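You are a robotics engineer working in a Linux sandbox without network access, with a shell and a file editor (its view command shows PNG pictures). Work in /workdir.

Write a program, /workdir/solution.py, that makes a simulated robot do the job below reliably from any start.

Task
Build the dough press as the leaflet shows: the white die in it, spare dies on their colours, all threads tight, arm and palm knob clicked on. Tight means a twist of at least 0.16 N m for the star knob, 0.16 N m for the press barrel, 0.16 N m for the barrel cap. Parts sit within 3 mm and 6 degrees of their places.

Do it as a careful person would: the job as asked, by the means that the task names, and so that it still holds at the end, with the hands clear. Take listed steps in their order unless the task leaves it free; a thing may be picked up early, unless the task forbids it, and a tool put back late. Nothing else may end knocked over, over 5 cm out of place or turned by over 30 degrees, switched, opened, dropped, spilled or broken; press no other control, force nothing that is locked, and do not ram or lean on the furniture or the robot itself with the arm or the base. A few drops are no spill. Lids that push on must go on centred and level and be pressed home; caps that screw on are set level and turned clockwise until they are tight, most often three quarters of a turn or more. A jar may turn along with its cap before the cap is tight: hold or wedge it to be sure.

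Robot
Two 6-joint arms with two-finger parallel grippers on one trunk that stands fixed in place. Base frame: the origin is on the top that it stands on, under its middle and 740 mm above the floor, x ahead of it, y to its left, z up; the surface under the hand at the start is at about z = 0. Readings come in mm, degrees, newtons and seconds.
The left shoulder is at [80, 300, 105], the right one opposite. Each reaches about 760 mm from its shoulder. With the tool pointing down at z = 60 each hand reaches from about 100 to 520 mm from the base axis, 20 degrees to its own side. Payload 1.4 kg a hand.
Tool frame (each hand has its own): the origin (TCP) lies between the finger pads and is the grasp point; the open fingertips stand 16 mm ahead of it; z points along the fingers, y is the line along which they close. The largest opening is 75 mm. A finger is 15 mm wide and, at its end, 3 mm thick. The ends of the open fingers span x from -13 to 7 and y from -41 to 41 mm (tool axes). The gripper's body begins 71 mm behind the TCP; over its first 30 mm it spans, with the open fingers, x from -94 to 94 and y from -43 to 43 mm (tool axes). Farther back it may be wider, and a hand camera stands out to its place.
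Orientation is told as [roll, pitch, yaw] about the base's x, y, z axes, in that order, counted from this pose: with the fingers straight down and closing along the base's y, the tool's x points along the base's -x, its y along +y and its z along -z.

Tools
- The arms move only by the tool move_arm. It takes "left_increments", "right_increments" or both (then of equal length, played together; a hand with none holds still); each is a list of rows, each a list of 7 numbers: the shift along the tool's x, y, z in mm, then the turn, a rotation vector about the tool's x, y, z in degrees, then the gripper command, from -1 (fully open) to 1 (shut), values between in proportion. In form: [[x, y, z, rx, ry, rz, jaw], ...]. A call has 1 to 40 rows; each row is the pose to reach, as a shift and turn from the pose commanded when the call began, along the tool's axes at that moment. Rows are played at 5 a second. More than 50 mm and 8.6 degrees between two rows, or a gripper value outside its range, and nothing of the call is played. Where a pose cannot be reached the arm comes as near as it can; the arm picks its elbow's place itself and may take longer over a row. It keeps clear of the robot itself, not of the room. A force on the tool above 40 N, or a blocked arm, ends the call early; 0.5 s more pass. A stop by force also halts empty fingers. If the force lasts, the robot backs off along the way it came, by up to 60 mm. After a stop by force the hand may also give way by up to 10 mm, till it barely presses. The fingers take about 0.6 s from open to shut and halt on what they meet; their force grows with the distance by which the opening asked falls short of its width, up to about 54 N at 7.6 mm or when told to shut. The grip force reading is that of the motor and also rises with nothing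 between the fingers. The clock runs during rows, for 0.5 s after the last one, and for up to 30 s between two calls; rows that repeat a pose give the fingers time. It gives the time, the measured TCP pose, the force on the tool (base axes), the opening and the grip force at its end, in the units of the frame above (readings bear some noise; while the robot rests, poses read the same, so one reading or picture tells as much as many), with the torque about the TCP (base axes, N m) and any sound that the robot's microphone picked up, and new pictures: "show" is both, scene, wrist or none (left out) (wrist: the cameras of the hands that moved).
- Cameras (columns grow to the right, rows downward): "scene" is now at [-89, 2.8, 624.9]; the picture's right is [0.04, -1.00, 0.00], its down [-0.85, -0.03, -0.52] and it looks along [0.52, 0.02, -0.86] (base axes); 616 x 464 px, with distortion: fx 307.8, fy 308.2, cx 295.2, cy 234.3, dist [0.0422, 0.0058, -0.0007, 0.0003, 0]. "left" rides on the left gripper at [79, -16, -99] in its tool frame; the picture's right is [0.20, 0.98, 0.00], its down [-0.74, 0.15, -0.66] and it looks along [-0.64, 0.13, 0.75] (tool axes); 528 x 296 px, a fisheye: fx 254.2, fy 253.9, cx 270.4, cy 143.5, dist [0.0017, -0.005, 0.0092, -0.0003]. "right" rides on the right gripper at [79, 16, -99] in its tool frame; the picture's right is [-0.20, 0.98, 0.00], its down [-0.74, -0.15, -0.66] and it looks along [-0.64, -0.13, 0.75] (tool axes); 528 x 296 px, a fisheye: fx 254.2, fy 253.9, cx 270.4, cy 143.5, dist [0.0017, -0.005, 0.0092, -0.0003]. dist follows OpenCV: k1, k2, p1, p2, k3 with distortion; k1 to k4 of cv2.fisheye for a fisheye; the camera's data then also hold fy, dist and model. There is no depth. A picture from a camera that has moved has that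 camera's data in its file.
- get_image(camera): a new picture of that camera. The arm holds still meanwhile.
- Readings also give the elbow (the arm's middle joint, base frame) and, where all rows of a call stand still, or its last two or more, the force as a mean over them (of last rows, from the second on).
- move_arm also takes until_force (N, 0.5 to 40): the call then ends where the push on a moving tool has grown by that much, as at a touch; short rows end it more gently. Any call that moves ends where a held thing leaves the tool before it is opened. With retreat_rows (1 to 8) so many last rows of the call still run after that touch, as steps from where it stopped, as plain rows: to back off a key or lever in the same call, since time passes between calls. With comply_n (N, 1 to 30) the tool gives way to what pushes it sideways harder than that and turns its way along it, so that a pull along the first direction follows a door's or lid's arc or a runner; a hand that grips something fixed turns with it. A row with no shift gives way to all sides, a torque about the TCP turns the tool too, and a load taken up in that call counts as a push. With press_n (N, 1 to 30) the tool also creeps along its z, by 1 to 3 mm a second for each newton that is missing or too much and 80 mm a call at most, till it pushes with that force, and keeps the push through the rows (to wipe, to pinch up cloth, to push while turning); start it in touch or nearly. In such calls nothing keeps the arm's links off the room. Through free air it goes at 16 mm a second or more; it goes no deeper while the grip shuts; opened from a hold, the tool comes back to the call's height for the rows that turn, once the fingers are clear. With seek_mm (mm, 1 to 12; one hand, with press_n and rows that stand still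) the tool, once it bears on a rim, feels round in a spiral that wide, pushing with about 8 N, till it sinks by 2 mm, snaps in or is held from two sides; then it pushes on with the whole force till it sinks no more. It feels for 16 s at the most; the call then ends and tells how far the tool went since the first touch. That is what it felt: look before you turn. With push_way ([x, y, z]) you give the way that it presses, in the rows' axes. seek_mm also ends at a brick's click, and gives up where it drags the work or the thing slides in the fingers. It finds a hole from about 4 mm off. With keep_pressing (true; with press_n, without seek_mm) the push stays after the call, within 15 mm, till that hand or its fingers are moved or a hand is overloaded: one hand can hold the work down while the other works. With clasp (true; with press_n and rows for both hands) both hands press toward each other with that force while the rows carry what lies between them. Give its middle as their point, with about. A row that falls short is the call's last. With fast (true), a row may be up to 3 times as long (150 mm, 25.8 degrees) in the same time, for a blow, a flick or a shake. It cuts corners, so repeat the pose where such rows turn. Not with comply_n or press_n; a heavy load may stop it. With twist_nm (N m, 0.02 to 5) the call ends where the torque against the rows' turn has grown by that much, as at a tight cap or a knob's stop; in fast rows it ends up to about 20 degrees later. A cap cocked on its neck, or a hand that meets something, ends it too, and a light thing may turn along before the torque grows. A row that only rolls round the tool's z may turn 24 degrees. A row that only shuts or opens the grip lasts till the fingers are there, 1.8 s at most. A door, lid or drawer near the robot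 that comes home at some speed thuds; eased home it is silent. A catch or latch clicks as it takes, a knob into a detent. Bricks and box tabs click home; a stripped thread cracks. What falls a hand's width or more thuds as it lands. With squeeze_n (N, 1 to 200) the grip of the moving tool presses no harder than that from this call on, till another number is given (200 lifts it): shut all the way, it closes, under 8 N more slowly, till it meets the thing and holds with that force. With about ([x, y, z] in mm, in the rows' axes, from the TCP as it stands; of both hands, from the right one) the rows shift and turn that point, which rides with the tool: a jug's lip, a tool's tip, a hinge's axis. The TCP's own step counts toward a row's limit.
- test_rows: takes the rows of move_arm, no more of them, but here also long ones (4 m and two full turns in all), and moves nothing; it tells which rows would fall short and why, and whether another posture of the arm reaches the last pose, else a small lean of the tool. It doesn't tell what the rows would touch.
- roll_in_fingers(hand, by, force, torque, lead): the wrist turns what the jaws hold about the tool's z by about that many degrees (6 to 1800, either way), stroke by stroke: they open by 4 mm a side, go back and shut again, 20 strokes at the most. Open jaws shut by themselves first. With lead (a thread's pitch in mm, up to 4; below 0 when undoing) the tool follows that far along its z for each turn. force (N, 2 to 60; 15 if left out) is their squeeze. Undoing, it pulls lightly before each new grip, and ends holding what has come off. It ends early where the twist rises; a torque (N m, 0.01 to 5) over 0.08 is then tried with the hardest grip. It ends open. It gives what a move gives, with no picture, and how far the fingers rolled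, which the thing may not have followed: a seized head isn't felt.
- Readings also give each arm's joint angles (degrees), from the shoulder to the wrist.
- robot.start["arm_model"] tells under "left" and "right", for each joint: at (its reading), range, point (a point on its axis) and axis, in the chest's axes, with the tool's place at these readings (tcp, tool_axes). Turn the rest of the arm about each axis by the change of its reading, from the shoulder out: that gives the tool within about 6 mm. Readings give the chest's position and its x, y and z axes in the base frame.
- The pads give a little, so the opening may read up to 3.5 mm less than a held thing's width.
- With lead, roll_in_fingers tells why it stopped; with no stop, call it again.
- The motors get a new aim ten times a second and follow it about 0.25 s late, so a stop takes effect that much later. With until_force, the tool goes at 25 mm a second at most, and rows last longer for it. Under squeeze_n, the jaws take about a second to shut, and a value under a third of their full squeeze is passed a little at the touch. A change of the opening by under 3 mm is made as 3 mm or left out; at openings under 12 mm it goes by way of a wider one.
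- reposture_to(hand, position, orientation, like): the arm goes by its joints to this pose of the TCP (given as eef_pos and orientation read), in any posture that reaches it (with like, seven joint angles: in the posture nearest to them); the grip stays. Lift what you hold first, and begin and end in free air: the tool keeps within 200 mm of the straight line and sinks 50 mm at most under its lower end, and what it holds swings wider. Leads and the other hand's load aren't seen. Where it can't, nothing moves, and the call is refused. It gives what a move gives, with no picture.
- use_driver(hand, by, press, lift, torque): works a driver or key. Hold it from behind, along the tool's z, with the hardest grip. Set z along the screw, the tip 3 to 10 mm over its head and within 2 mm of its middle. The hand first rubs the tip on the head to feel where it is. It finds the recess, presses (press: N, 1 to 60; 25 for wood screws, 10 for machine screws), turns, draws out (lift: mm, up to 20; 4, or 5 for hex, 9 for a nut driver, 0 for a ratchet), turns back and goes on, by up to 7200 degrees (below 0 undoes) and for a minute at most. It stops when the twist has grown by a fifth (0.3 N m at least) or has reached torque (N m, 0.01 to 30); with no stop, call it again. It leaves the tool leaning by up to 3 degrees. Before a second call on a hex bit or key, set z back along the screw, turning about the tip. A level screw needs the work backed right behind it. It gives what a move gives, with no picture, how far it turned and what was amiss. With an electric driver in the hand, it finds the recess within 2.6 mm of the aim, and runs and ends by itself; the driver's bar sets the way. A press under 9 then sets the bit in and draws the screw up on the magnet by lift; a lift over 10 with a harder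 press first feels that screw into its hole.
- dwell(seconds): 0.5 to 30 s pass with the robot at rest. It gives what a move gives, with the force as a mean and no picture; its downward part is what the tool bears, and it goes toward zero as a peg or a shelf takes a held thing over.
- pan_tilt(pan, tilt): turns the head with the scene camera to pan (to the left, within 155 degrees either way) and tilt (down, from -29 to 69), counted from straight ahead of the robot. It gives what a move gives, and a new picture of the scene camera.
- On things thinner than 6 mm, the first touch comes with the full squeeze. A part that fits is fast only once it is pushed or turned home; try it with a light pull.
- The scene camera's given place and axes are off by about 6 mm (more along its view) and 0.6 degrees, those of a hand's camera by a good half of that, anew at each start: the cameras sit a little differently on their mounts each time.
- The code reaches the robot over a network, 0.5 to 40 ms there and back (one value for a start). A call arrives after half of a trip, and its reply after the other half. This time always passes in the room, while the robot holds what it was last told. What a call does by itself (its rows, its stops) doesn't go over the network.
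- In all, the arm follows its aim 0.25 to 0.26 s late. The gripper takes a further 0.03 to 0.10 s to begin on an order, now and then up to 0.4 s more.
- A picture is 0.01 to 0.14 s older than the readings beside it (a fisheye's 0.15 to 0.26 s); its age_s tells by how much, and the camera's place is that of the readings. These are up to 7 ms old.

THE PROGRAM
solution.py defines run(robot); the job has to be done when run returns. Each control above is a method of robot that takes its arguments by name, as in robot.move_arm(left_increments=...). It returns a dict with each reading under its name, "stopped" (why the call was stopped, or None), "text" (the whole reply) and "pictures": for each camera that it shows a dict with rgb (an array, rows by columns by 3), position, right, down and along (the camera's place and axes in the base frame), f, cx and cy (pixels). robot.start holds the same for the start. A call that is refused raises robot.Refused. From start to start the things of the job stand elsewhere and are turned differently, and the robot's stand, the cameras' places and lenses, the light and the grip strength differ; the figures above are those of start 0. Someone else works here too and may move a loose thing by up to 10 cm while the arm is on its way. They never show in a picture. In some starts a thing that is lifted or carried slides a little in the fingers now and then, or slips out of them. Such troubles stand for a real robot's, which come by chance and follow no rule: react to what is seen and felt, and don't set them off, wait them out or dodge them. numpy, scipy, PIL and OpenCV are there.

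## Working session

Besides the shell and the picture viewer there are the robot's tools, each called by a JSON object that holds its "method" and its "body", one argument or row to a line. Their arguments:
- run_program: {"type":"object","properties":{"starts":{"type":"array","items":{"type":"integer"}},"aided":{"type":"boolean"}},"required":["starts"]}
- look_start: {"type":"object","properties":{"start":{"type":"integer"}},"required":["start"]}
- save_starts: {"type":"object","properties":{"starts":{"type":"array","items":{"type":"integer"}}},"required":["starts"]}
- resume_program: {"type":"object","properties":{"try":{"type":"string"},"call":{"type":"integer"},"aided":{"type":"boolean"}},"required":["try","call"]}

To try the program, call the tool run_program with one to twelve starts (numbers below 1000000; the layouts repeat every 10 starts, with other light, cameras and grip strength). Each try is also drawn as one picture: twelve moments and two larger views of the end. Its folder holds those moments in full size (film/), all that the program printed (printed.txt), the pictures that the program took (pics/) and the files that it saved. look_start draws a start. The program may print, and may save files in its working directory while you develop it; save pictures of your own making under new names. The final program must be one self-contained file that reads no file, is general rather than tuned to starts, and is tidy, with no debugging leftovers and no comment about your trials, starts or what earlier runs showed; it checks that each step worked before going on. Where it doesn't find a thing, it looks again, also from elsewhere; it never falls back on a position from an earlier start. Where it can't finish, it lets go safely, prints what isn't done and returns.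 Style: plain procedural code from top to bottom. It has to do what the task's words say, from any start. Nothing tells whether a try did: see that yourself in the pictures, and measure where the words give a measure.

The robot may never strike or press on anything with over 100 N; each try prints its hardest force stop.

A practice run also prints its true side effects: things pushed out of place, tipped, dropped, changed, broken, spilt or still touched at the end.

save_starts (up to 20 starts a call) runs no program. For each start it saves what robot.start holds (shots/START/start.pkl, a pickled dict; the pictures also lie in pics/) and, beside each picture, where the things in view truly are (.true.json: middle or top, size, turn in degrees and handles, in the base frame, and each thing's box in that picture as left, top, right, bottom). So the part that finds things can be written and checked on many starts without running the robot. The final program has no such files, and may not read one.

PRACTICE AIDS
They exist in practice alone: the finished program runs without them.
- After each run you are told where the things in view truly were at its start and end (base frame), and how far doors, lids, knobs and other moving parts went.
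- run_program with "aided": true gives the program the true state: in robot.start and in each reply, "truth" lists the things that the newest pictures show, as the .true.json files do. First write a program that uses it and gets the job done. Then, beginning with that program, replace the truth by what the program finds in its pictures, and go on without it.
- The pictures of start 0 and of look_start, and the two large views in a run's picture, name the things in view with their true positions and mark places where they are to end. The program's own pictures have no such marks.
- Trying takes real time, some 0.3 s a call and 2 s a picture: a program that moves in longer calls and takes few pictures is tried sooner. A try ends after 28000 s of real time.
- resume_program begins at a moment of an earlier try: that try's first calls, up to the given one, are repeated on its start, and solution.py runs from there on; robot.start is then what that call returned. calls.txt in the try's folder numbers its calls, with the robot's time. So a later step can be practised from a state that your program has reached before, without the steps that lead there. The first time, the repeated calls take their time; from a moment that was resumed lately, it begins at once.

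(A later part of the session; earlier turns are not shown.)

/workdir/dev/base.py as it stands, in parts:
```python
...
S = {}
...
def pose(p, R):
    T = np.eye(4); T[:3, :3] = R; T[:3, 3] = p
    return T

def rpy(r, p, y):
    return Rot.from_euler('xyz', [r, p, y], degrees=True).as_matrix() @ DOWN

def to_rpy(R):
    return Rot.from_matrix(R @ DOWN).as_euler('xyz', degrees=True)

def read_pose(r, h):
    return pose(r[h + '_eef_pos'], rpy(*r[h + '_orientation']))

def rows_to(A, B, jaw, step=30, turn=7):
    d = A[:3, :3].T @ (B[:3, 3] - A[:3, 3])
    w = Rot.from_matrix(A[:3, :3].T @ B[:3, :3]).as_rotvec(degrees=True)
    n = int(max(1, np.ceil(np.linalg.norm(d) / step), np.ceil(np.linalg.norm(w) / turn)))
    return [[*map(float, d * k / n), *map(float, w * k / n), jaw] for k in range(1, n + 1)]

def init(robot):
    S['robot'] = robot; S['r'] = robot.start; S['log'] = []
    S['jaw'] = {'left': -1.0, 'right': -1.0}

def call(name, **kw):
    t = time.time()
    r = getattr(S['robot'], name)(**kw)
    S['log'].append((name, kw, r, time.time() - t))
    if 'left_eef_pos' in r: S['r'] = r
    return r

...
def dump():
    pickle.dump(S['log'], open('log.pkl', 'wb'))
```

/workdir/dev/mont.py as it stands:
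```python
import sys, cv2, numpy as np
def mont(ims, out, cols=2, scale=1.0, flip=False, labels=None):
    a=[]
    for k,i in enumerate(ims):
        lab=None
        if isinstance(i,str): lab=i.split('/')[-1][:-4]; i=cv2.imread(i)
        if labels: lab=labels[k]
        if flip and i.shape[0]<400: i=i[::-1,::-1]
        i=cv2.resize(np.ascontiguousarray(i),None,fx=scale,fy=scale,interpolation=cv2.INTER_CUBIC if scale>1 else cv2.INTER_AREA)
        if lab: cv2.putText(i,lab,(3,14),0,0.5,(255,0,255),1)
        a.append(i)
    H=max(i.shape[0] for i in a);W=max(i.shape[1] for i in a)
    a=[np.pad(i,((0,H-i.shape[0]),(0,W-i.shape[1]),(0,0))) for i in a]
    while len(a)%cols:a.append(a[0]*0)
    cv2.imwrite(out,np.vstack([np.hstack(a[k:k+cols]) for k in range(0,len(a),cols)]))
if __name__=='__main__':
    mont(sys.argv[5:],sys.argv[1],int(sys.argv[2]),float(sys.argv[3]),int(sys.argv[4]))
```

View /workdir/pics/a.png

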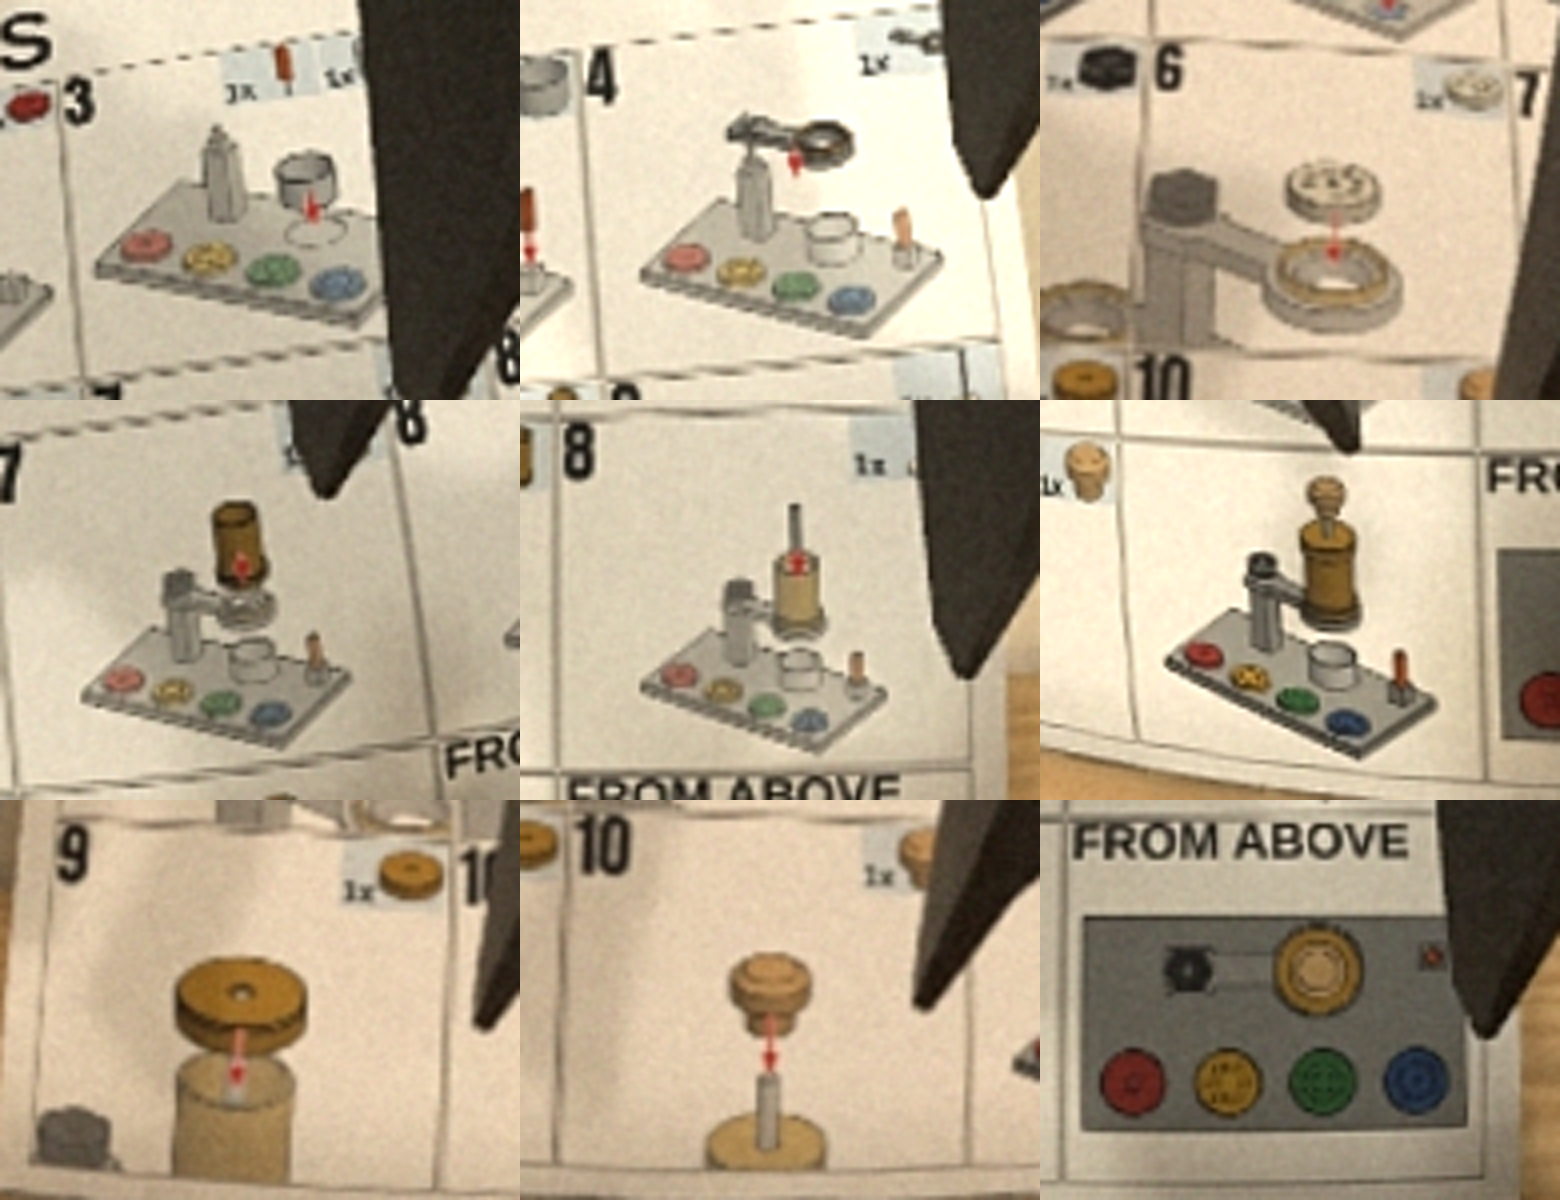

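```bash
cd /workdir; cat >> dev/base.py <<'E'

SIDE = {'left': 1.0, 'right': -1.0}
LIMITS = np.array([[-148, 173], [-88, 118], [2, 175], [-88, 88], [2, 178], [-118, 118]], float)
UPPER, FORE, FORE_UP, WRIST, HAND, OFFSET = 264.0, 245.0, 60.0, 74.0, 166.1, 44.3

def rx(a): c, s = np.cos(np.radians(a)), np.sin(np.radians(a)); return np.array([[1, 0, 0], [0, c, -s], [0, s, c]])
def ry(a): c, s = np.cos(np.radians(a)), np.sin(np.radians(a)); return np.array([[c, 0, s], [0, 1, 0], [-s, 0, c]])
def rz(a): c, s = np.cos(np.radians(a)), np.sin(np.radians(a)); return np.array([[c, -s, 0], [s, c, 0], [0, 0, 1]])

def joints(r, h):
    return np.delete(np.array(r[h + '_joint angles'], float), 2)

def fk(h, q, full=False):
    s = SIDE[h]
    R1 = rz(-s * q[0]); p1 = np.array([60, 300 * s, 105.0]); p2 = p1 + R1 @ [20, 0, 0]
    R2 = R1 @ ry(q[1]); p3 = p2 + R2 @ [0, 0, UPPER]
    R3 = R2 @ ry(q[2]); p4 = p3 + R3 @ [-FORE_UP, 0, FORE]
    R4 = R3 @ ry(q[3]); p5 = p4 + R4 @ [0, 0, WRIST]
    R5 = R4 @ rx(-s * (q[4] - 90))
    R6 = R5 @ rz(-s * q[5])
    T = pose(p5 + R6 @ [OFFSET, 0, HAND], R6)
    if full:
        return T, np.array([p1, p2, p3, p4, p5, p5]), np.array([[0, 0, -s], R1[:, 1], R1[:, 1], R1[:, 1], -s * R4[:, 0], -s * R5[:, 2]])
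    return T

def ik(h, T):
    s = SIDE[h]; R = T[:3, :3]
    p5 = T[:3, 3] - R @ [OFFSET, 0, HAND] - [60, 300 * s, 105]
    a = np.degrees(np.arctan2(p5[1], p5[0]))
    L = rz(-a) @ R
    b = -np.degrees(np.arcsin(np.clip(L[1, 2], -1, 1)))
    pitch = np.degrees(np.arctan2(L[0, 2], L[2, 2])) % 360
    M = (ry(pitch) @ rx(b)).T @ L
    w = rz(-a) @ p5 - [20, 0, 0] - ry(pitch) @ [0, 0, WRIST]
    d = np.hypot(w[0], w[2]); F = np.hypot(FORE, FORE_UP)
    c = (d * d - UPPER ** 2 - F * F) / (2 * UPPER * F)
    if abs(c) > 1: return None
    e = np.arccos(c)
    q2 = np.degrees(np.arctan2(w[0], w[2]) - np.arctan2(F * np.sin(e), UPPER + F * c))
    q3 = np.degrees(e + np.arctan2(FORE_UP, FORE))
    return np.array([-s * a, q2, q3, pitch - q2 - q3, 90 - s * b, -s * np.degrees(np.arctan2(M[1, 0], M[0, 0]))])

def margin(h, T):
    q = ik(h, T)
    return -99.0 if q is None else float(np.minimum(q - LIMITS[:, 0], LIMITS[:, 1] - q).min())
E
cat > dev/t1.py <<'E'
from base import *
np.set_printoptions(precision=2,suppress=True,linewidth=200)
L=pickle.load(open('../runs/003_start3/log.pkl','rb'))
for n,kw,r,t in L[::2]:
    if n!='move_arm':continue
    for h in SIDE:
        q=joints(r,h);T=fk(h,q);A=read_pose(r,h)
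        print(h,T[:3,3]-A[:3,3],to_rpy(T[:3,:3])-to_rpy(A[:3,:3]),ik(h,A)-q)
for n,kw,r,t in L:
    for c,p in r.get('pictures',{}).items():
        if c in SIDE:
            C=pose(p['position'],np.array([p['right'],p['down'],p['along']]).T)
            print(c,(np.linalg.inv(read_pose(r,c))@C)[:3].ravel(),p['f'],p['cx'],p['cy'])
for s in range(10):
    r=pickle.load(open(f'../shots/{s}/start.pkl','rb'))
    for c,p in r['pictures'].items():
        if c=='left':
            C=pose(p['position'],np.array([p['right'],p['down'],p['along']]).T)
            print(c,(np.linalg.inv(read_pose(r,c))@C)[:3].ravel(),p['f'],p['cx'],p['cy'],p['dist'])
    p=r['pictures']['scene'];print(p['position'],p['f'],r['head pan, tilt'],r['left_eef_pos'],r['right_eef_pos'])
E
cd dev; python3 t1.py
```

```text
left [-0.14  0.15  0.28] [ 0.    0.01 -0.  ] [ 0.02  0.02  0.03 -0.07 -0.    0.02]
right [-0.63  0.08 -0.24] [ 0.03  0.11 -0.01] [-0.03  0.04 -0.05 -0.1   0.03 -0.04]
left [-0.14 -0.16  0.01] [0.02 0.03 0.  ] [-0.06  0.01  0.01 -0.04 -0.06 -0.05]
right [-0.54  0.25 -0.06] [-0.05  0.04  0.02] [-0.08  0.09 -0.16  0.   -0.07 -0.06]
left [-0.04 -0.26  0.21] [ 0.02  0.03 -0.1 ] [-0.07 -0.02  0.08 -0.08 -0.02  0.02]
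right [-0.21 -0.03 -0.28] [-0.11 -0.05  0.08] [-0.05  0.76 -1.59  0.83 -0.1   0.03]
left [-0.38  0.09 -0.14] [-0.    0.13  0.02] [ 0.03 -0.04  0.03 -0.13 -0.02  0.02]
right [-0.1  -0.22 -0.09] [-0.02 -0.05 -0.04] [-0.01  0.09 -0.18  0.1  -0.07 -0.04]
left [-0.43 -0.05  0.42] [-0.07 -0.05 -0.07] [ 0.03  0.12 -0.08  0.01  0.12  0.08]
right [-0.05 -0.1   0.32] [ 0.02 -0.04 -0.01] [ 0.03  0.03  0.05 -0.03  0.02  0.02]
left [-0.6   0.21  0.01] [-0.   -0.02  0.02] [ 0.02  0.16 -0.19  0.05 -0.   -0.  ]
right [-0.09  0.02  0.07] [-0.02 -0.04  0.11] [-0.02  0.06 -0.03  0.03  0.02  0.09]
left [-0.25  0.19  0.35] [-0.03 -0.06 -0.01] [ 0.04  0.12 -0.07  0.01  0.05  0.05]
right [-0.28 -0.41  0.13] [-0.05  0.05  0.03] [ 0.07  0.02  0.04 -0.11  0.01  0.07]
right [ -0.2   -0.74  -0.64  78.07   0.98  -0.15  -0.13  15.13   0.    -0.66   0.75 -97.7 ] 254.2 270.4 143.5
right [ -0.2   -0.74  -0.64  77.93   0.98  -0.15  -0.13  15.37   0.    -0.66   0.75 -97.77] 254.2 270.4 143.5
right [ -0.2   -0.74  -0.64  78.19   0.98  -0.15  -0.13  15.46   0.    -0.66   0.75 -97.97] 254.2 270.4 143.5
right [ -0.2   -0.74  -0.64  78.27   0.98  -0.15  -0.13  15.26   0.    -0.66   0.75 -97.89] 254.2 270.4 143.5
right [ -0.2   -0.74  -0.64  77.9    0.98  -0.15  -0.13  15.48  -0.    -0.66   0.75 -97.92] 254.2 270.4 143.5
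right [ -0.2   -0.74  -0.64  78.14   0.98  -0.15  -0.13  15.14  -0.    -0.66   0.75 -97.71] 254.2 270.4 143.5
left [  0.2   -0.74  -0.64  79.12   0.98   0.15   0.13 -16.08   0.    -0.66   0.75 -99.4 ] 254.2 270.4 143.5
left [  0.2   -0.74  -0.64  78.53   0.98   0.15   0.13 -15.96  -0.    -0.66   0.75 -99.21] 254.2 270.4 143.5
left [  0.2   -0.74  -0.64  78.85   0.98   0.15   0.13 -16.12   0.    -0.66   0.75 -99.06] 254.2 270.4 143.5
left [  0.2   -0.74  -0.64  78.96   0.98   0.15   0.13 -16.3   -0.    -0.66   0.75 -99.69] 254.2 270.4 143.5
left [  0.2   -0.74  -0.64  79.17   0.98   0.15   0.13 -16.12  -0.    -0.66   0.75 -99.35] 254.2 270.4 143.5
left [  0.2   -0.74  -0.64  78.86   0.98   0.15   0.13 -16.45  -0.    -0.66   0.75 -99.43] 254.2 270.4 143.5
left [  0.2   -0.74  -0.64  78.73   0.98   0.15   0.13 -16.54  -0.    -0.66   0.75 -99.07] 254.2 270.4 143.5 [ 0.   -0.01  0.01 -0.  ]
[-89.    2.8 624.9] 307.8 [2.3, 58.8] [398.0, 293.7, 118.0] [397.4, -294.5, 125.4]
left [  0.2   -0.74  -0.64  78.85   0.98   0.15   0.13 -16.27   0.    -0.66   0.75 -99.39] 254.2 270.4 143.5 [ 0.   -0.01  0.01 -0.  ]
[-95.3   2.8 619. ] 280.3 [2.5, 63.8] [396.7, 294.1, 117.0] [398.1, -294.2, 125.1]
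left [  0.2   -0.74  -0.64  79.22   0.98   0.15   0.13 -16.25   0.    -0.66   0.75 -99.38] 254.2 270.4 143.5 [ 0.   -0.01  0.01 -0.  ]
[-89.4  19.6 627.3] 230.4 [15.5, 56.9] [387.2, 220.4, 124.5] [397.6, -294.8, 118.4]
left [  0.2   -0.74  -0.64  78.83   0.98   0.15   0.13 -16.37  -0.    -0.66   0.75 -99.01] 254.2 270.4 143.5 [ 0.   -0.01  0.01 -0.  ]
[-87.3   1.5 626.7] 311.2 [1.2, 57.4] [397.6, 293.7, 117.6] [397.6, -293.7, 125.1]
left [  0.2   -0.74  -0.64  79.25   0.98   0.15   0.13 -16.3    0.    -0.66   0.75 -99.17] 254.2 270.4 143.5 [ 0.   -0.01  0.01 -0.  ]
[-88.4   5.  625.7] 297.1 [3.9, 58.2] [397.9, 293.6, 118.1] [397.0, -294.1, 125.8]
left [  0.2   -0.74  -0.64  78.8    0.98   0.15   0.13 -16.48  -0.    -0.66   0.75 -99.37] 254.2 270.4 143.5 [ 0.   -0.01  0.01 -0.  ]
[-96.8   4.4 617.8] 244.3 [4.0, 64.8] [397.2, 294.0, 116.9] [398.4, -293.6, 125.0]
left [  0.2   -0.74  -0.64  78.9    0.98   0.15   0.13 -16.34  -0.    -0.66   0.75 -99.43] 254.2 270.4 143.5 [ 0.   -0.01  0.01 -0.  ]
[-83.7  17.9 633.4] 233.8 [13.2, 52.3] [397.7, 293.6, 127.5] [395.7, -294.9, 129.8]
left [  0.2   -0.74  -0.64  78.88   0.98   0.15   0.13 -16.14   0.    -0.66   0.75 -99.35] 254.2 270.4 143.5 [ 0.   -0.01  0.01 -0.  ]
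[-93.3   8.3 621.3] 245.4 [7.1, 61.8] [397.6, 294.2, 130.5] [396.3, -294.4, 127.2]
left [  0.21  -0.74  -0.64  79.     0.98   0.15   0.14 -16.58  -0.    -0.66   0.75 -99.17] 254.2 270.4 143.5 [ 0.   -0.01  0.01 -0.  ]
[-82.1   5.2 633. ] 232.3 [3.8, 52.7] [398.1, 294.0, 117.4] [398.0, -294.5, 124.8]
left [  0.2   -0.74  -0.64  78.7    0.98   0.15   0.13 -16.65  -0.    -0.66   0.76 -99.14] 254.2 270.4 143.5 [ 0.   -0.01  0.01 -0.  ]
[-81.6   2.8 633.6] 234.7 [2.1, 52.2] [397.7, 293.2, 107.3] [398.1, -294.0, 125.1]
```

```bash
cd /workdir; cat >> dev/base.py <<'E'

def setcmd(h, p, R):
    r = call('reposture_to', hand=h, position=[float(v) for v in p], orientation=[float(v) for v in to_rpy(R)])
    S.setdefault('cmd', {})[h] = pose(p, R)
    S['log'][-1] += (h, S['cmd'][h])
    return r

def mv(h, p, R, show='none', step=30, turn=7, hold=0, **kw):
    T = pose(p, R)
    if margin(h, T) < 1:
        print('unreachable', h, p, to_rpy(R), ik(h, T)); return None
    rows = rows_to(S['cmd'][h], T, S['jaw'][h], step, turn)
    rows += [rows[-1]] * hold
    r = call('move_arm', **{h + '_increments': rows}, show=show, **kw)
    S['cmd'][h] = T
    S['log'][-1] += (h, T)
    print(len(S['log']), h[0], np.round(p), np.round(to_rpy(R)), 'err', np.round(read_pose(r, h)[:3, 3] - p, 1), np.round(joints(r, h) - ik(h, T), 1), 'F', r[h + '_wrist_force'], r['stopped'])
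    return r
E
cat > dev/e2.py <<'E'
def run(robot):
    np.set_printoptions(precision=2,suppress=True,linewidth=200)
    init(robot)
    print(robot.test_rows(left_increments=[[0,0,0,0,0,0,-1],[0,0,-300,0,0,0,-1]]))
    for h in SIDE:
        r = setcmd(h, [380, 300*SIDE[h], 160], rpy(0,-10,0))
        print(r['text'])
    h='right'
    for p,o in [([290,-30,190],(0,-15,35)),([290,60,180],(0,-15,35)),([290,140,190],(0,-20,50)),([250,20,120],(0,-10,0)),([250,90,110],(0,0,0)),([240,170,110],(0,-10,20)),([230,170,70],(0,-10,20)),([230,20,60],(0,-10,10)),
                ([330,0,90],(0,0,30)),([330,60,90],(0,-5,80)),([320,100,135],(0,-15,90)),([320,100,135],(0,-40,70)),([320,60,80],(0,-45,70)),([320,-10,50],(0,-45,60)),([320,-60,170],(0,-20,30)),
                ([330,-150,160],(0,0,20)),([350,-150,70],(0,0,20)),([350,-170,60],(0,-30,20)),([340,-190,60],(0,0,100)),([340,-190,170],(0,0,0)),
                ([220,-160,160],(0,-10,30)),([210,-240,160],(0,0,0)),([200,-240,60],(0,0,0)),([230,-300,160],(0,0,-20)),([290,-410,160],(0,0,-20)),([290,-410,90],(0,0,-20)),([290,-410,90],(0,0,20)),([290,-410,90],(0,0,-80)),([400,-350,130],(0,-10,0)),
                ([540,-305,60],(0,-10,0)),([530,-305,45],(0,-45,0)),([490,-200,100],(0,-10,10)),([495,-197,65],(0,-10,10)),([480,-200,60],(0,-45,10)),([380,-300,170],(0,-10,0))]:
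        mv(h,p,rpy(*o),show='wrist')
    h='left'
    for p,o in [([290,200,190],(0,-15,-35)),([290,100,180],(0,-15,-35)),([290,30,190],(0,-20,-50)),([240,30,100],(0,-10,-30)),([240,100,100],(0,0,-30)),([240,190,100],(0,0,-30)),([250,290,150],(0,0,0)),
                ([240,297,100],(0,0,0)),([310,379,120],(0,0,0)),([310,379,55],(0,0,0)),([310,470,120],(0,0,30)),([310,470,70],(0,0,30)),([325,604,100],(0,0,50)),([325,604,50],(0,0,50)),([450,450,150],(0,-10,20)),([513,376,60],(0,-10,10)),([590,360,70],(0,-25,10)),([450,380,170],(0,-10,0))]:
        mv(h,p,rpy(*o),show='wrist')
    dump()
E
cat dev/base.py dev/e2.py > solution.py
```

```text
(no output)
```

{"method": "run_program", "body": {
  "starts": [3],
  "aided": true
}}

```text
start 3: the program ran to its end; ended at 76 s after 49 calls; force stops 0; side effects: none; picture: runs/004_start3/film.png
truly, at the start (base frame, mm): dough press stand middle [283.0, 92.0, 60.0], turned -88.0 degrees; green press die middle [593.0, 360.0, 7.0], turned -98.0 degrees; white press die middle [513.0, 376.0, 6.0], turned -136.0 degrees; red press die middle [412.0, 139.0, 6.0], turned -67.0 degrees; blue press die middle [325.0, 604.0, 6.0], turned 25.0 degrees; yellow press die middle [310.0, 379.0, 14.0], turned -180.0 degrees; steel drip cup middle [309.0, 470.0, 25.0], turned 27.0 degrees; cleaning pin middle [233.0, 297.0, 39.0], turned -180.0 degrees; press plunger middle [222.0, -165.0, 66.0], turned -56.0 degrees; press arm middle [337.0, -149.0, 18.0], turned -67.0 degrees; star knob middle [198.0, -239.0, 18.0], turned -86.0 degrees; press barrel middle [286.0, -414.0, 29.0], turned 22.0 degrees; barrel cap middle [544.0, -305.0, 8.0], turned -142.0 degrees; palm knob middle [497.0, -195.0, 17.0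], turned 1.0 degrees; die board middle [310.0, 379.0, 15.0], turned -90.0 degrees; press parts board middle [310.0, -206.0, 4.0], turned -90.0 degrees
truly, at the end (base frame, mm): dough press stand middle [283.0, 92.0, 60.0], turned -88.0 degrees; green press die middle [593.0, 360.0, 7.0], turned -98.0 degrees; white press die middle [513.0, 376.0, 6.0], turned -136.0 degrees; red press die middle [412.0, 139.0, 6.0], turned -67.0 degrees; blue press die middle [325.0, 604.0, 6.0], turned 25.0 degrees; yellow press die middle [310.0, 379.0, 14.0], turned -180.0 degrees; steel drip cup middle [309.0, 470.0, 25.0], turned 27.0 degrees; cleaning pin middle [233.0, 297.0, 39.0], turned -180.0 degrees; press plunger middle [222.0, -165.0, 66.0], turned -56.0 degrees; press arm middle [337.0, -149.0, 18.0], turned -67.0 degrees; star knob middle [198.0, -239.0, 18.0], turned -86.0 degrees; press barrel middle [286.0, -414.0, 29.0], turned 22.0 degrees; barrel cap middle [544.0, -305.0, 8.0], turned -142.0 degrees; palm knob middle [497.0, -195.0, 17.0], turned 1.0 degrees; die board middle [310.0, 379.0, 15.0], turned -90.0 degrees; press parts board middle [310.0, -206.0, 4.0], turned -90.0 degrees
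] [ -0. -10.  10.] err [-0.3 -5.4 13.6] [-0.6 -0.7 -2.1  2.5  0.  -0.6] F [0.0, -1.2, 3.0] None
29 r [ 480 -200   60] [  0. -45.  10.] err [-10.6  -4.3 -14.2] [-0.5  1.7 -1.5  5.1 -0.8 -0.2] F [5.4, -0.1, 0.2] None
30 r [ 380 -300  170] [  0. -10.   0.] err [13.   0.2  1.3] [ 0.3 -0.9  0.8 -3.8  0.7  0.6] F [-5.6, 1.4, -4.8] None
31 l [290 200 190] [  0. -15. -35.] err [6.7 0.9 0.3] [-0.7  0.6 -0.5 -0.9  0.5  0.9] F [4.8, -2.2, 3.7] None
32 l [290 100 180] [  0. -15. -35.] err [-7.   3.9 -2.6] [-0.  -0.9  1.5  0.5 -1.1 -1.2] F [-3.4, 3.9, -5.2] None
33 l [290  30 190] [  0. -20. -50.] err [-4.7  9.5 -2.1] [-0.4 -1.5  2.1  0.4  0.6  1.4] F [-4.0, 5.2, -5.0] None
34 l [240  30 100] [  0. -10. -30.] err [-0.8  3.1  6.7] [-0.5 -0.7 -0.6  1.2 -1.  -2.6] F [1.2, 1.3, 2.2] None
35 l [240 100 100] [  0.   0. -30.] err [ 5.6 -7.8 -3.4] [ 0.6  1.4 -1.1 -1.   1.   1.9] F [4.5, -5.4, 1.4] None
36 l [240 190 100] [  0.   0. -30.] err [ 1.7 -5.2  0.8] [ 0.8  0.9 -1.1  0.2  0.5  2.6] F [4.0, -2.4, 2.0] None
37 l [250 290 150] [0. 0. 0.] err [ 0.6 -1.6 -8. ] [ 1.2  0.8  1.2 -1.1  0.7 -0.2] F [0.0, 0.6, -2.9] None
38 l [240 297 100] [0. 0. 0.] err [-6.3 -1.9  1.9] [ 0.9  0.7 -0.6  2.3  0.5  1. ] F [4.6, -1.8, 1.4] None
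39 l [310 379 120] [0. 0. 0.] err [-2.  -2.1 -0.1] [ 0.4 -1.6  1.7 -1.2  0.7  1.7] F [-4.4, -1.6, -2.6] None
40 l [310 379  55] [0. 0. 0.] err [-4.4 -0.9  8.5] [ 0.2 -1.1 -0.7  2.3  0.7  0.6] F [-0.5, -0.5, 1.8] None
41 l [310 470 120] [ 0.  0. 30.] err [0.4 1.5 0.6] [ 0.4 -1.4  1.4 -1.6  0.6 -1.6] F [-4.9, -3.2, -1.9] None
42 l [310 470  70] [ 0.  0. 30.] err [-4.8 -1.3 10.4] [ 0.2 -0.7 -1.2  2.9  0.6 -0.9] F [0.6, -1.4, 1.2] None
43 l [325 604 100] [ 0.  0. 50.] err [ -5.2 -17.4  11.2] [ 1.4 -2.8  2.5  2.   0.5 -1.3] F [-8.4, -12.6, -4.1] None
44 l [325 604  50] [ 0.  0. 50.] err [  0.6 -13.3  43.9] [ 1.7 -2.9 -5.1  7.8  0.6 -1.2] F [-2.7, -4.2, 0.4] stopped in row 2 (left hand): the arm was blocked (forearm on something outside); the commanded pose is now the measured one
45 l [450 450 150] [  0. -10.  20.] err [-67.1  63.3 -10.7] [-12.4  -1.9   6.2   2.7   0.2   0.7] F [1.2, 0.9, -2.4] None
46 l [513 376  60] [ -0. -10.  10.] err [-65.2  73.9   9.9] [-11.9  -7.4  10.5   1.4  -0.7   0.4] F [0.1, 0.8, 1.5] None
47 l [590 360  70] [ -0. -25.  10.] err [-67.6  86.1  -0.7] [-11.8  -7.6  12.2   1.7  -2.    0.7] F [-10.4, -2.8, -1.8] None
48 l [450 380 170] [  0. -10.   0.] err [-39.6  64.6 -13.6] [-11.3  -2.    6.6  -0.4  -0.3   2.9] F [-0.1, -1.0, -2.6] None
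```

```bash
cd /workdir; grep -v -E '^(left_|right_|chest|head)' runs/004_start3/printed.txt | cut -c1-400 | head -46; python3 dev/mont.py pics/a.png 3 1 1 $(ls runs/004_start3/pics/*_right.png | sed -n 2,13p);  python3 dev/mont.py pics/b.png 3 1 1 $(ls runs/004_start3/pics/*_right.png | sed -n 14,28p); python3 dev/mont.py pics/c.png 3 1 1 $(ls runs/004_start3/pics/*_left.png | sed -n 2,16p)
```

```text
{'stopped': None, 'text': 'left hand would fall short: row 2 (row 2: joint 4 at its end (1 is at the shoulder); short by 265.0 mm and 0.0 degrees; no clear posture reaches the last pose from here)', 'left hand would fall short': 'row 2 (row 2: joint 4 at its end (1 is at the shoulder); short by 265.0 mm and 0.0 degrees; no clear posture reaches the last pose from here)', 'truth': [{'name': 'dough 
time: 0.9
time: 1.8
3 r [290 -30 190] [ -0. -15.  35.] err [ 1.4  0.2 -0.6] [-0.6 -0.9  1.3 -1.4 -1.2 -0.8] F [-4.9, -4.2, -4.8] None
unreachable right [290, 60, 180] [ -0. -15.  35.] [57.44 38.02 39.7  88.37 95.67 21.74]
unreachable right [290, 140, 190] [  0. -20.  50.] None
4 r [250  20 120] [  0. -10.   0.] err [ 0.2 -2.5  9.8] [-0.5 -1.  -0.8  0.7 -0.9 -2.8] F [1.0, -0.7, 2.4] None
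unreachable right [250, 90, 110] [0. 0. 0.] [59.   46.21 43.23 90.56 90.   59.  ]
unreachable right [240, 170, 110] [  0. -10.  20.] None
unreachable right [230, 170, 70] [  0. -10.  20.] None
5 r [230  20  60] [ -0. -10.  10.] err [-2.1 -6.8 -0.1] [-0.3  0.1 -0.2  2.  -0.1  1.3] F [3.1, 4.3, 1.4] None
6 r [330   0  90] [ 0.  0. 30.] err [2.  4.8 0. ] [ 0.4 -1.1  1.5 -2.2  0.9  2.1] F [-6.8, -7.7, -3.3] None
7 r [330  60  90] [ 0. -5. 80.] err [ 2.3 -4.8  4.8] [-0.5 -2.3  3.  -1.6  0.7  2.1] F [-6.9, -10.3, -4.7] None
unreachable right [320, 100, 135] [  0. -15.  90.] None
8 r [320 100 135] [  0. -40.  70.] err [ 4.5 -4.2 -9.5] [-0.6  1.3 -0.5  1.1  0.4 -0.8] F [6.1, 6.5, 3.4] None
9 r [320  60  80] [  0. -45.  70.] err [ -6.   -6.7 -14.6] [ 0.5  1.6 -0.7  3.3  1.2  0.7] F [3.0, 5.3, 0.5] None
10 r [320 -10  50] [  0. -45.  60.] err [-4.5  2.6 -5.8] [ 0.4  1.6 -1.6  2.5 -0.9 -1. ] F [2.9, 4.0, 0.0] None
11 r [320 -60 170] [  0. -20.  30.] err [ 4.1 10.5  3.5] [ 0.4 -1.4  1.7 -4.2 -1.2 -1.9] F [-4.5, -3.1, -2.4] None
12 r [ 330 -150  160] [ 0.  0. 20.] err [1.5 2.  0.7] [ 0.5 -1.4  1.3 -1.7  0.9  1.1] F [-6.3, -3.2, -5.0] None
13 r [ 350 -150   70] [ 0.  0. 20.] err [-3.1  0.  10. ] [ 0.4 -0.9 -0.9  1.9  0.6  0.7] F [0.4, 0.6, 1.5] None
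14 r [ 350 -170   60] [  0. -30.  20.] err [-9.3  1.5 -4.2] [ 0.5  1.3 -1.3  3.4 -0.9  0.5] F [2.2, 3.0, 1.4] None
15 r [ 340 -190   60] [  0.   0. 100.] err [-3.   0.3 -1.7] [-0.5 -0.8  1.2 -1.2 -1.1  2.2] F [-5.0, -3.1, -2.5] None
unreachable right [340, -190, 170] [0. 0. 0.] [18.74 16.65 75.17 88.18 90.   18.74]
16 r [ 220 -160  160] [  0. -10.  30.] err [ 0.7  0.  -6.7] [-0.3  0.4  1.3 -1.  -0.9 -2.7] F [0.6, -0.9, -3.0] None
17 r [ 210 -240  160] [0. 0. 0.] err [ 8.3  0.5 -0.6] [ 0.5  0.7 -0.7 -1.2  0.9 -1. ] F [4.4, 2.2, 4.1] None
18 r [ 200 -240   60] [0. 0. 0.] err [-3.7 -4.   3.5] [-0.1  0.3 -0.8  2.1  0.7 -0.5] F [1.5, 0.2, 0.7] None
19 r [ 230 -300  160] [  0.   0. -20.] err [ 1.2 -1.4 -4.9] [ 0.2 -1.3  1.8 -2.1  0.7  0.1] F [-3.4, 1.0, -2.4] None
20 r [ 290 -410  160] [  0.   0. -20.] err [-4.4  2.  -1.4] [ 0.2 -0.8  1.3 -0.1  0.6  1. ] F [-3.5, 2.9, -3.6] None
21 r [ 290 -410   90] [  0.   0. -20.] err [-4.6  0.8  7.6] [ 0.  -0.7 -0.8  2.1  0.5  0. ] F [-0.4, 1.5, 1.9] None
22 r [ 290 -410   90] [ 0.  0. 20.] err [-0.5 -2.7 -0.4] [-0.7  1.1 -1.   0.7  0.5  2.2] F [5.4, -3.6, 1.6] None
23 r [ 290 -410   90] [  0.   0. -80.] err [ 0.8 -1.5 -1.7] [ 0.4  1.3 -1.   0.5  0.5 -1.5] F [5.0, -2.4, 1.4] None
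24 r [ 400 -350  130] [  0. -10.   0.] err [-1.6 -3.4  0.5] [-0.5 -0.8  0.9 -0.7  0.8  2. ] F [-6.9, 0.0, -3.0] None
25 r [ 540 -305   60] [  0. -10.   0.] err [1.  1.1 4.3] [-0.  -1.7  2.2 -1.7 -0.5 -0.3] F [-12.2, 0.4, -4.8] None
26 r [ 530 -305   45] [  0. -45.   0.] err [-10.9   0.8 -16. ] [ 0.   1.8 -1.3  4.5 -0.1 -0.2] F [6.9, 0.8, 0.0] None
27 r [ 490 -200  100] [ -0. -10.  10.] err [ 9.7 -2.7  5.5] [-0.5 -1.3  1.1 -2.9  0.2 -0.4] F [-11.9, -3.2, -4.3] None
28 r [ 495 -197   65] [ -0. -10.  10.] err [-0.3 -5.4 13.6] [-0.6 -0.7 -2.1  2.5  0.  -0.6] F [0.0, -1.2, 3.0] None
29 r [ 480 -200   60] [  0. -45.  10.] err [-10.6  -4.3 -14.2] [-0.5  1.7 -1.5  5.1 -0.8 -0.2] F [5.4, -0.1, 0.2] None
30 r [ 380 -300  170] [  0. -10.   0.] err [13.   0.2  1.3] [ 0.3 -0.9  0.8 -3.8  0.7  0.6] F [-5.6, 1.4, -4.8] None
31 l [290 200 190] [  0. -15. -35.] err [6.7 0.9 0.3] [-0.7  0.6 -0.5 -0.9  0.5  0.9] F [4.8, -2.2, 3.7] None
32 l [290 100 180] [  0. -15. -35.] err [-7.   3.9 -2.6] [-0.  -0.9  1.5  0.5 -1.1 -1.2] F [-3.4, 3.9, -5.2] None
33 l [290  30 190] [  0. -20. -50.] err [-4.7  9.5 -2.1] [-0.4 -1.5  2.1  0.4  0.6  1.4] F [-4.0, 5.2, -5.0] None
34 l [240  30 100] [  0. -10. -30.] err [-0.8  3.1  6.7] [-0.5 -0.7 -0.6  1.2 -1.  -2.6] F [1.2, 1.3, 2.2] None
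35 l [240 100 100] [  0.   0. -30.] err [ 5.6 -7.8 -3.4] [ 0.6  1.4 -1.1 -1.   1.   1.9] F [4.5, -5.4, 1.4] None
36 l [240 190 100] [  0.   0. -30.] err [ 1.7 -5.2  0.8] [ 0.8  0.9 -1.1  0.2  0.5  2.6] F [4.0, -2.4, 2.0] None
37 l [250 290 150] [0. 0. 0.] err [ 0.6 -1.6 -8. ] [ 1.2  0.8  1.2 -1.1  0.7 -0.2] F [0.0, 0.6, -2.9] None
38 l [240 297 100] [0. 0. 0.] err [-6.3 -1.9  1.9] [ 0.9  0.7 -0.6  2.3  0.5  1. ] F [4.6, -1.8, 1.4] None
```

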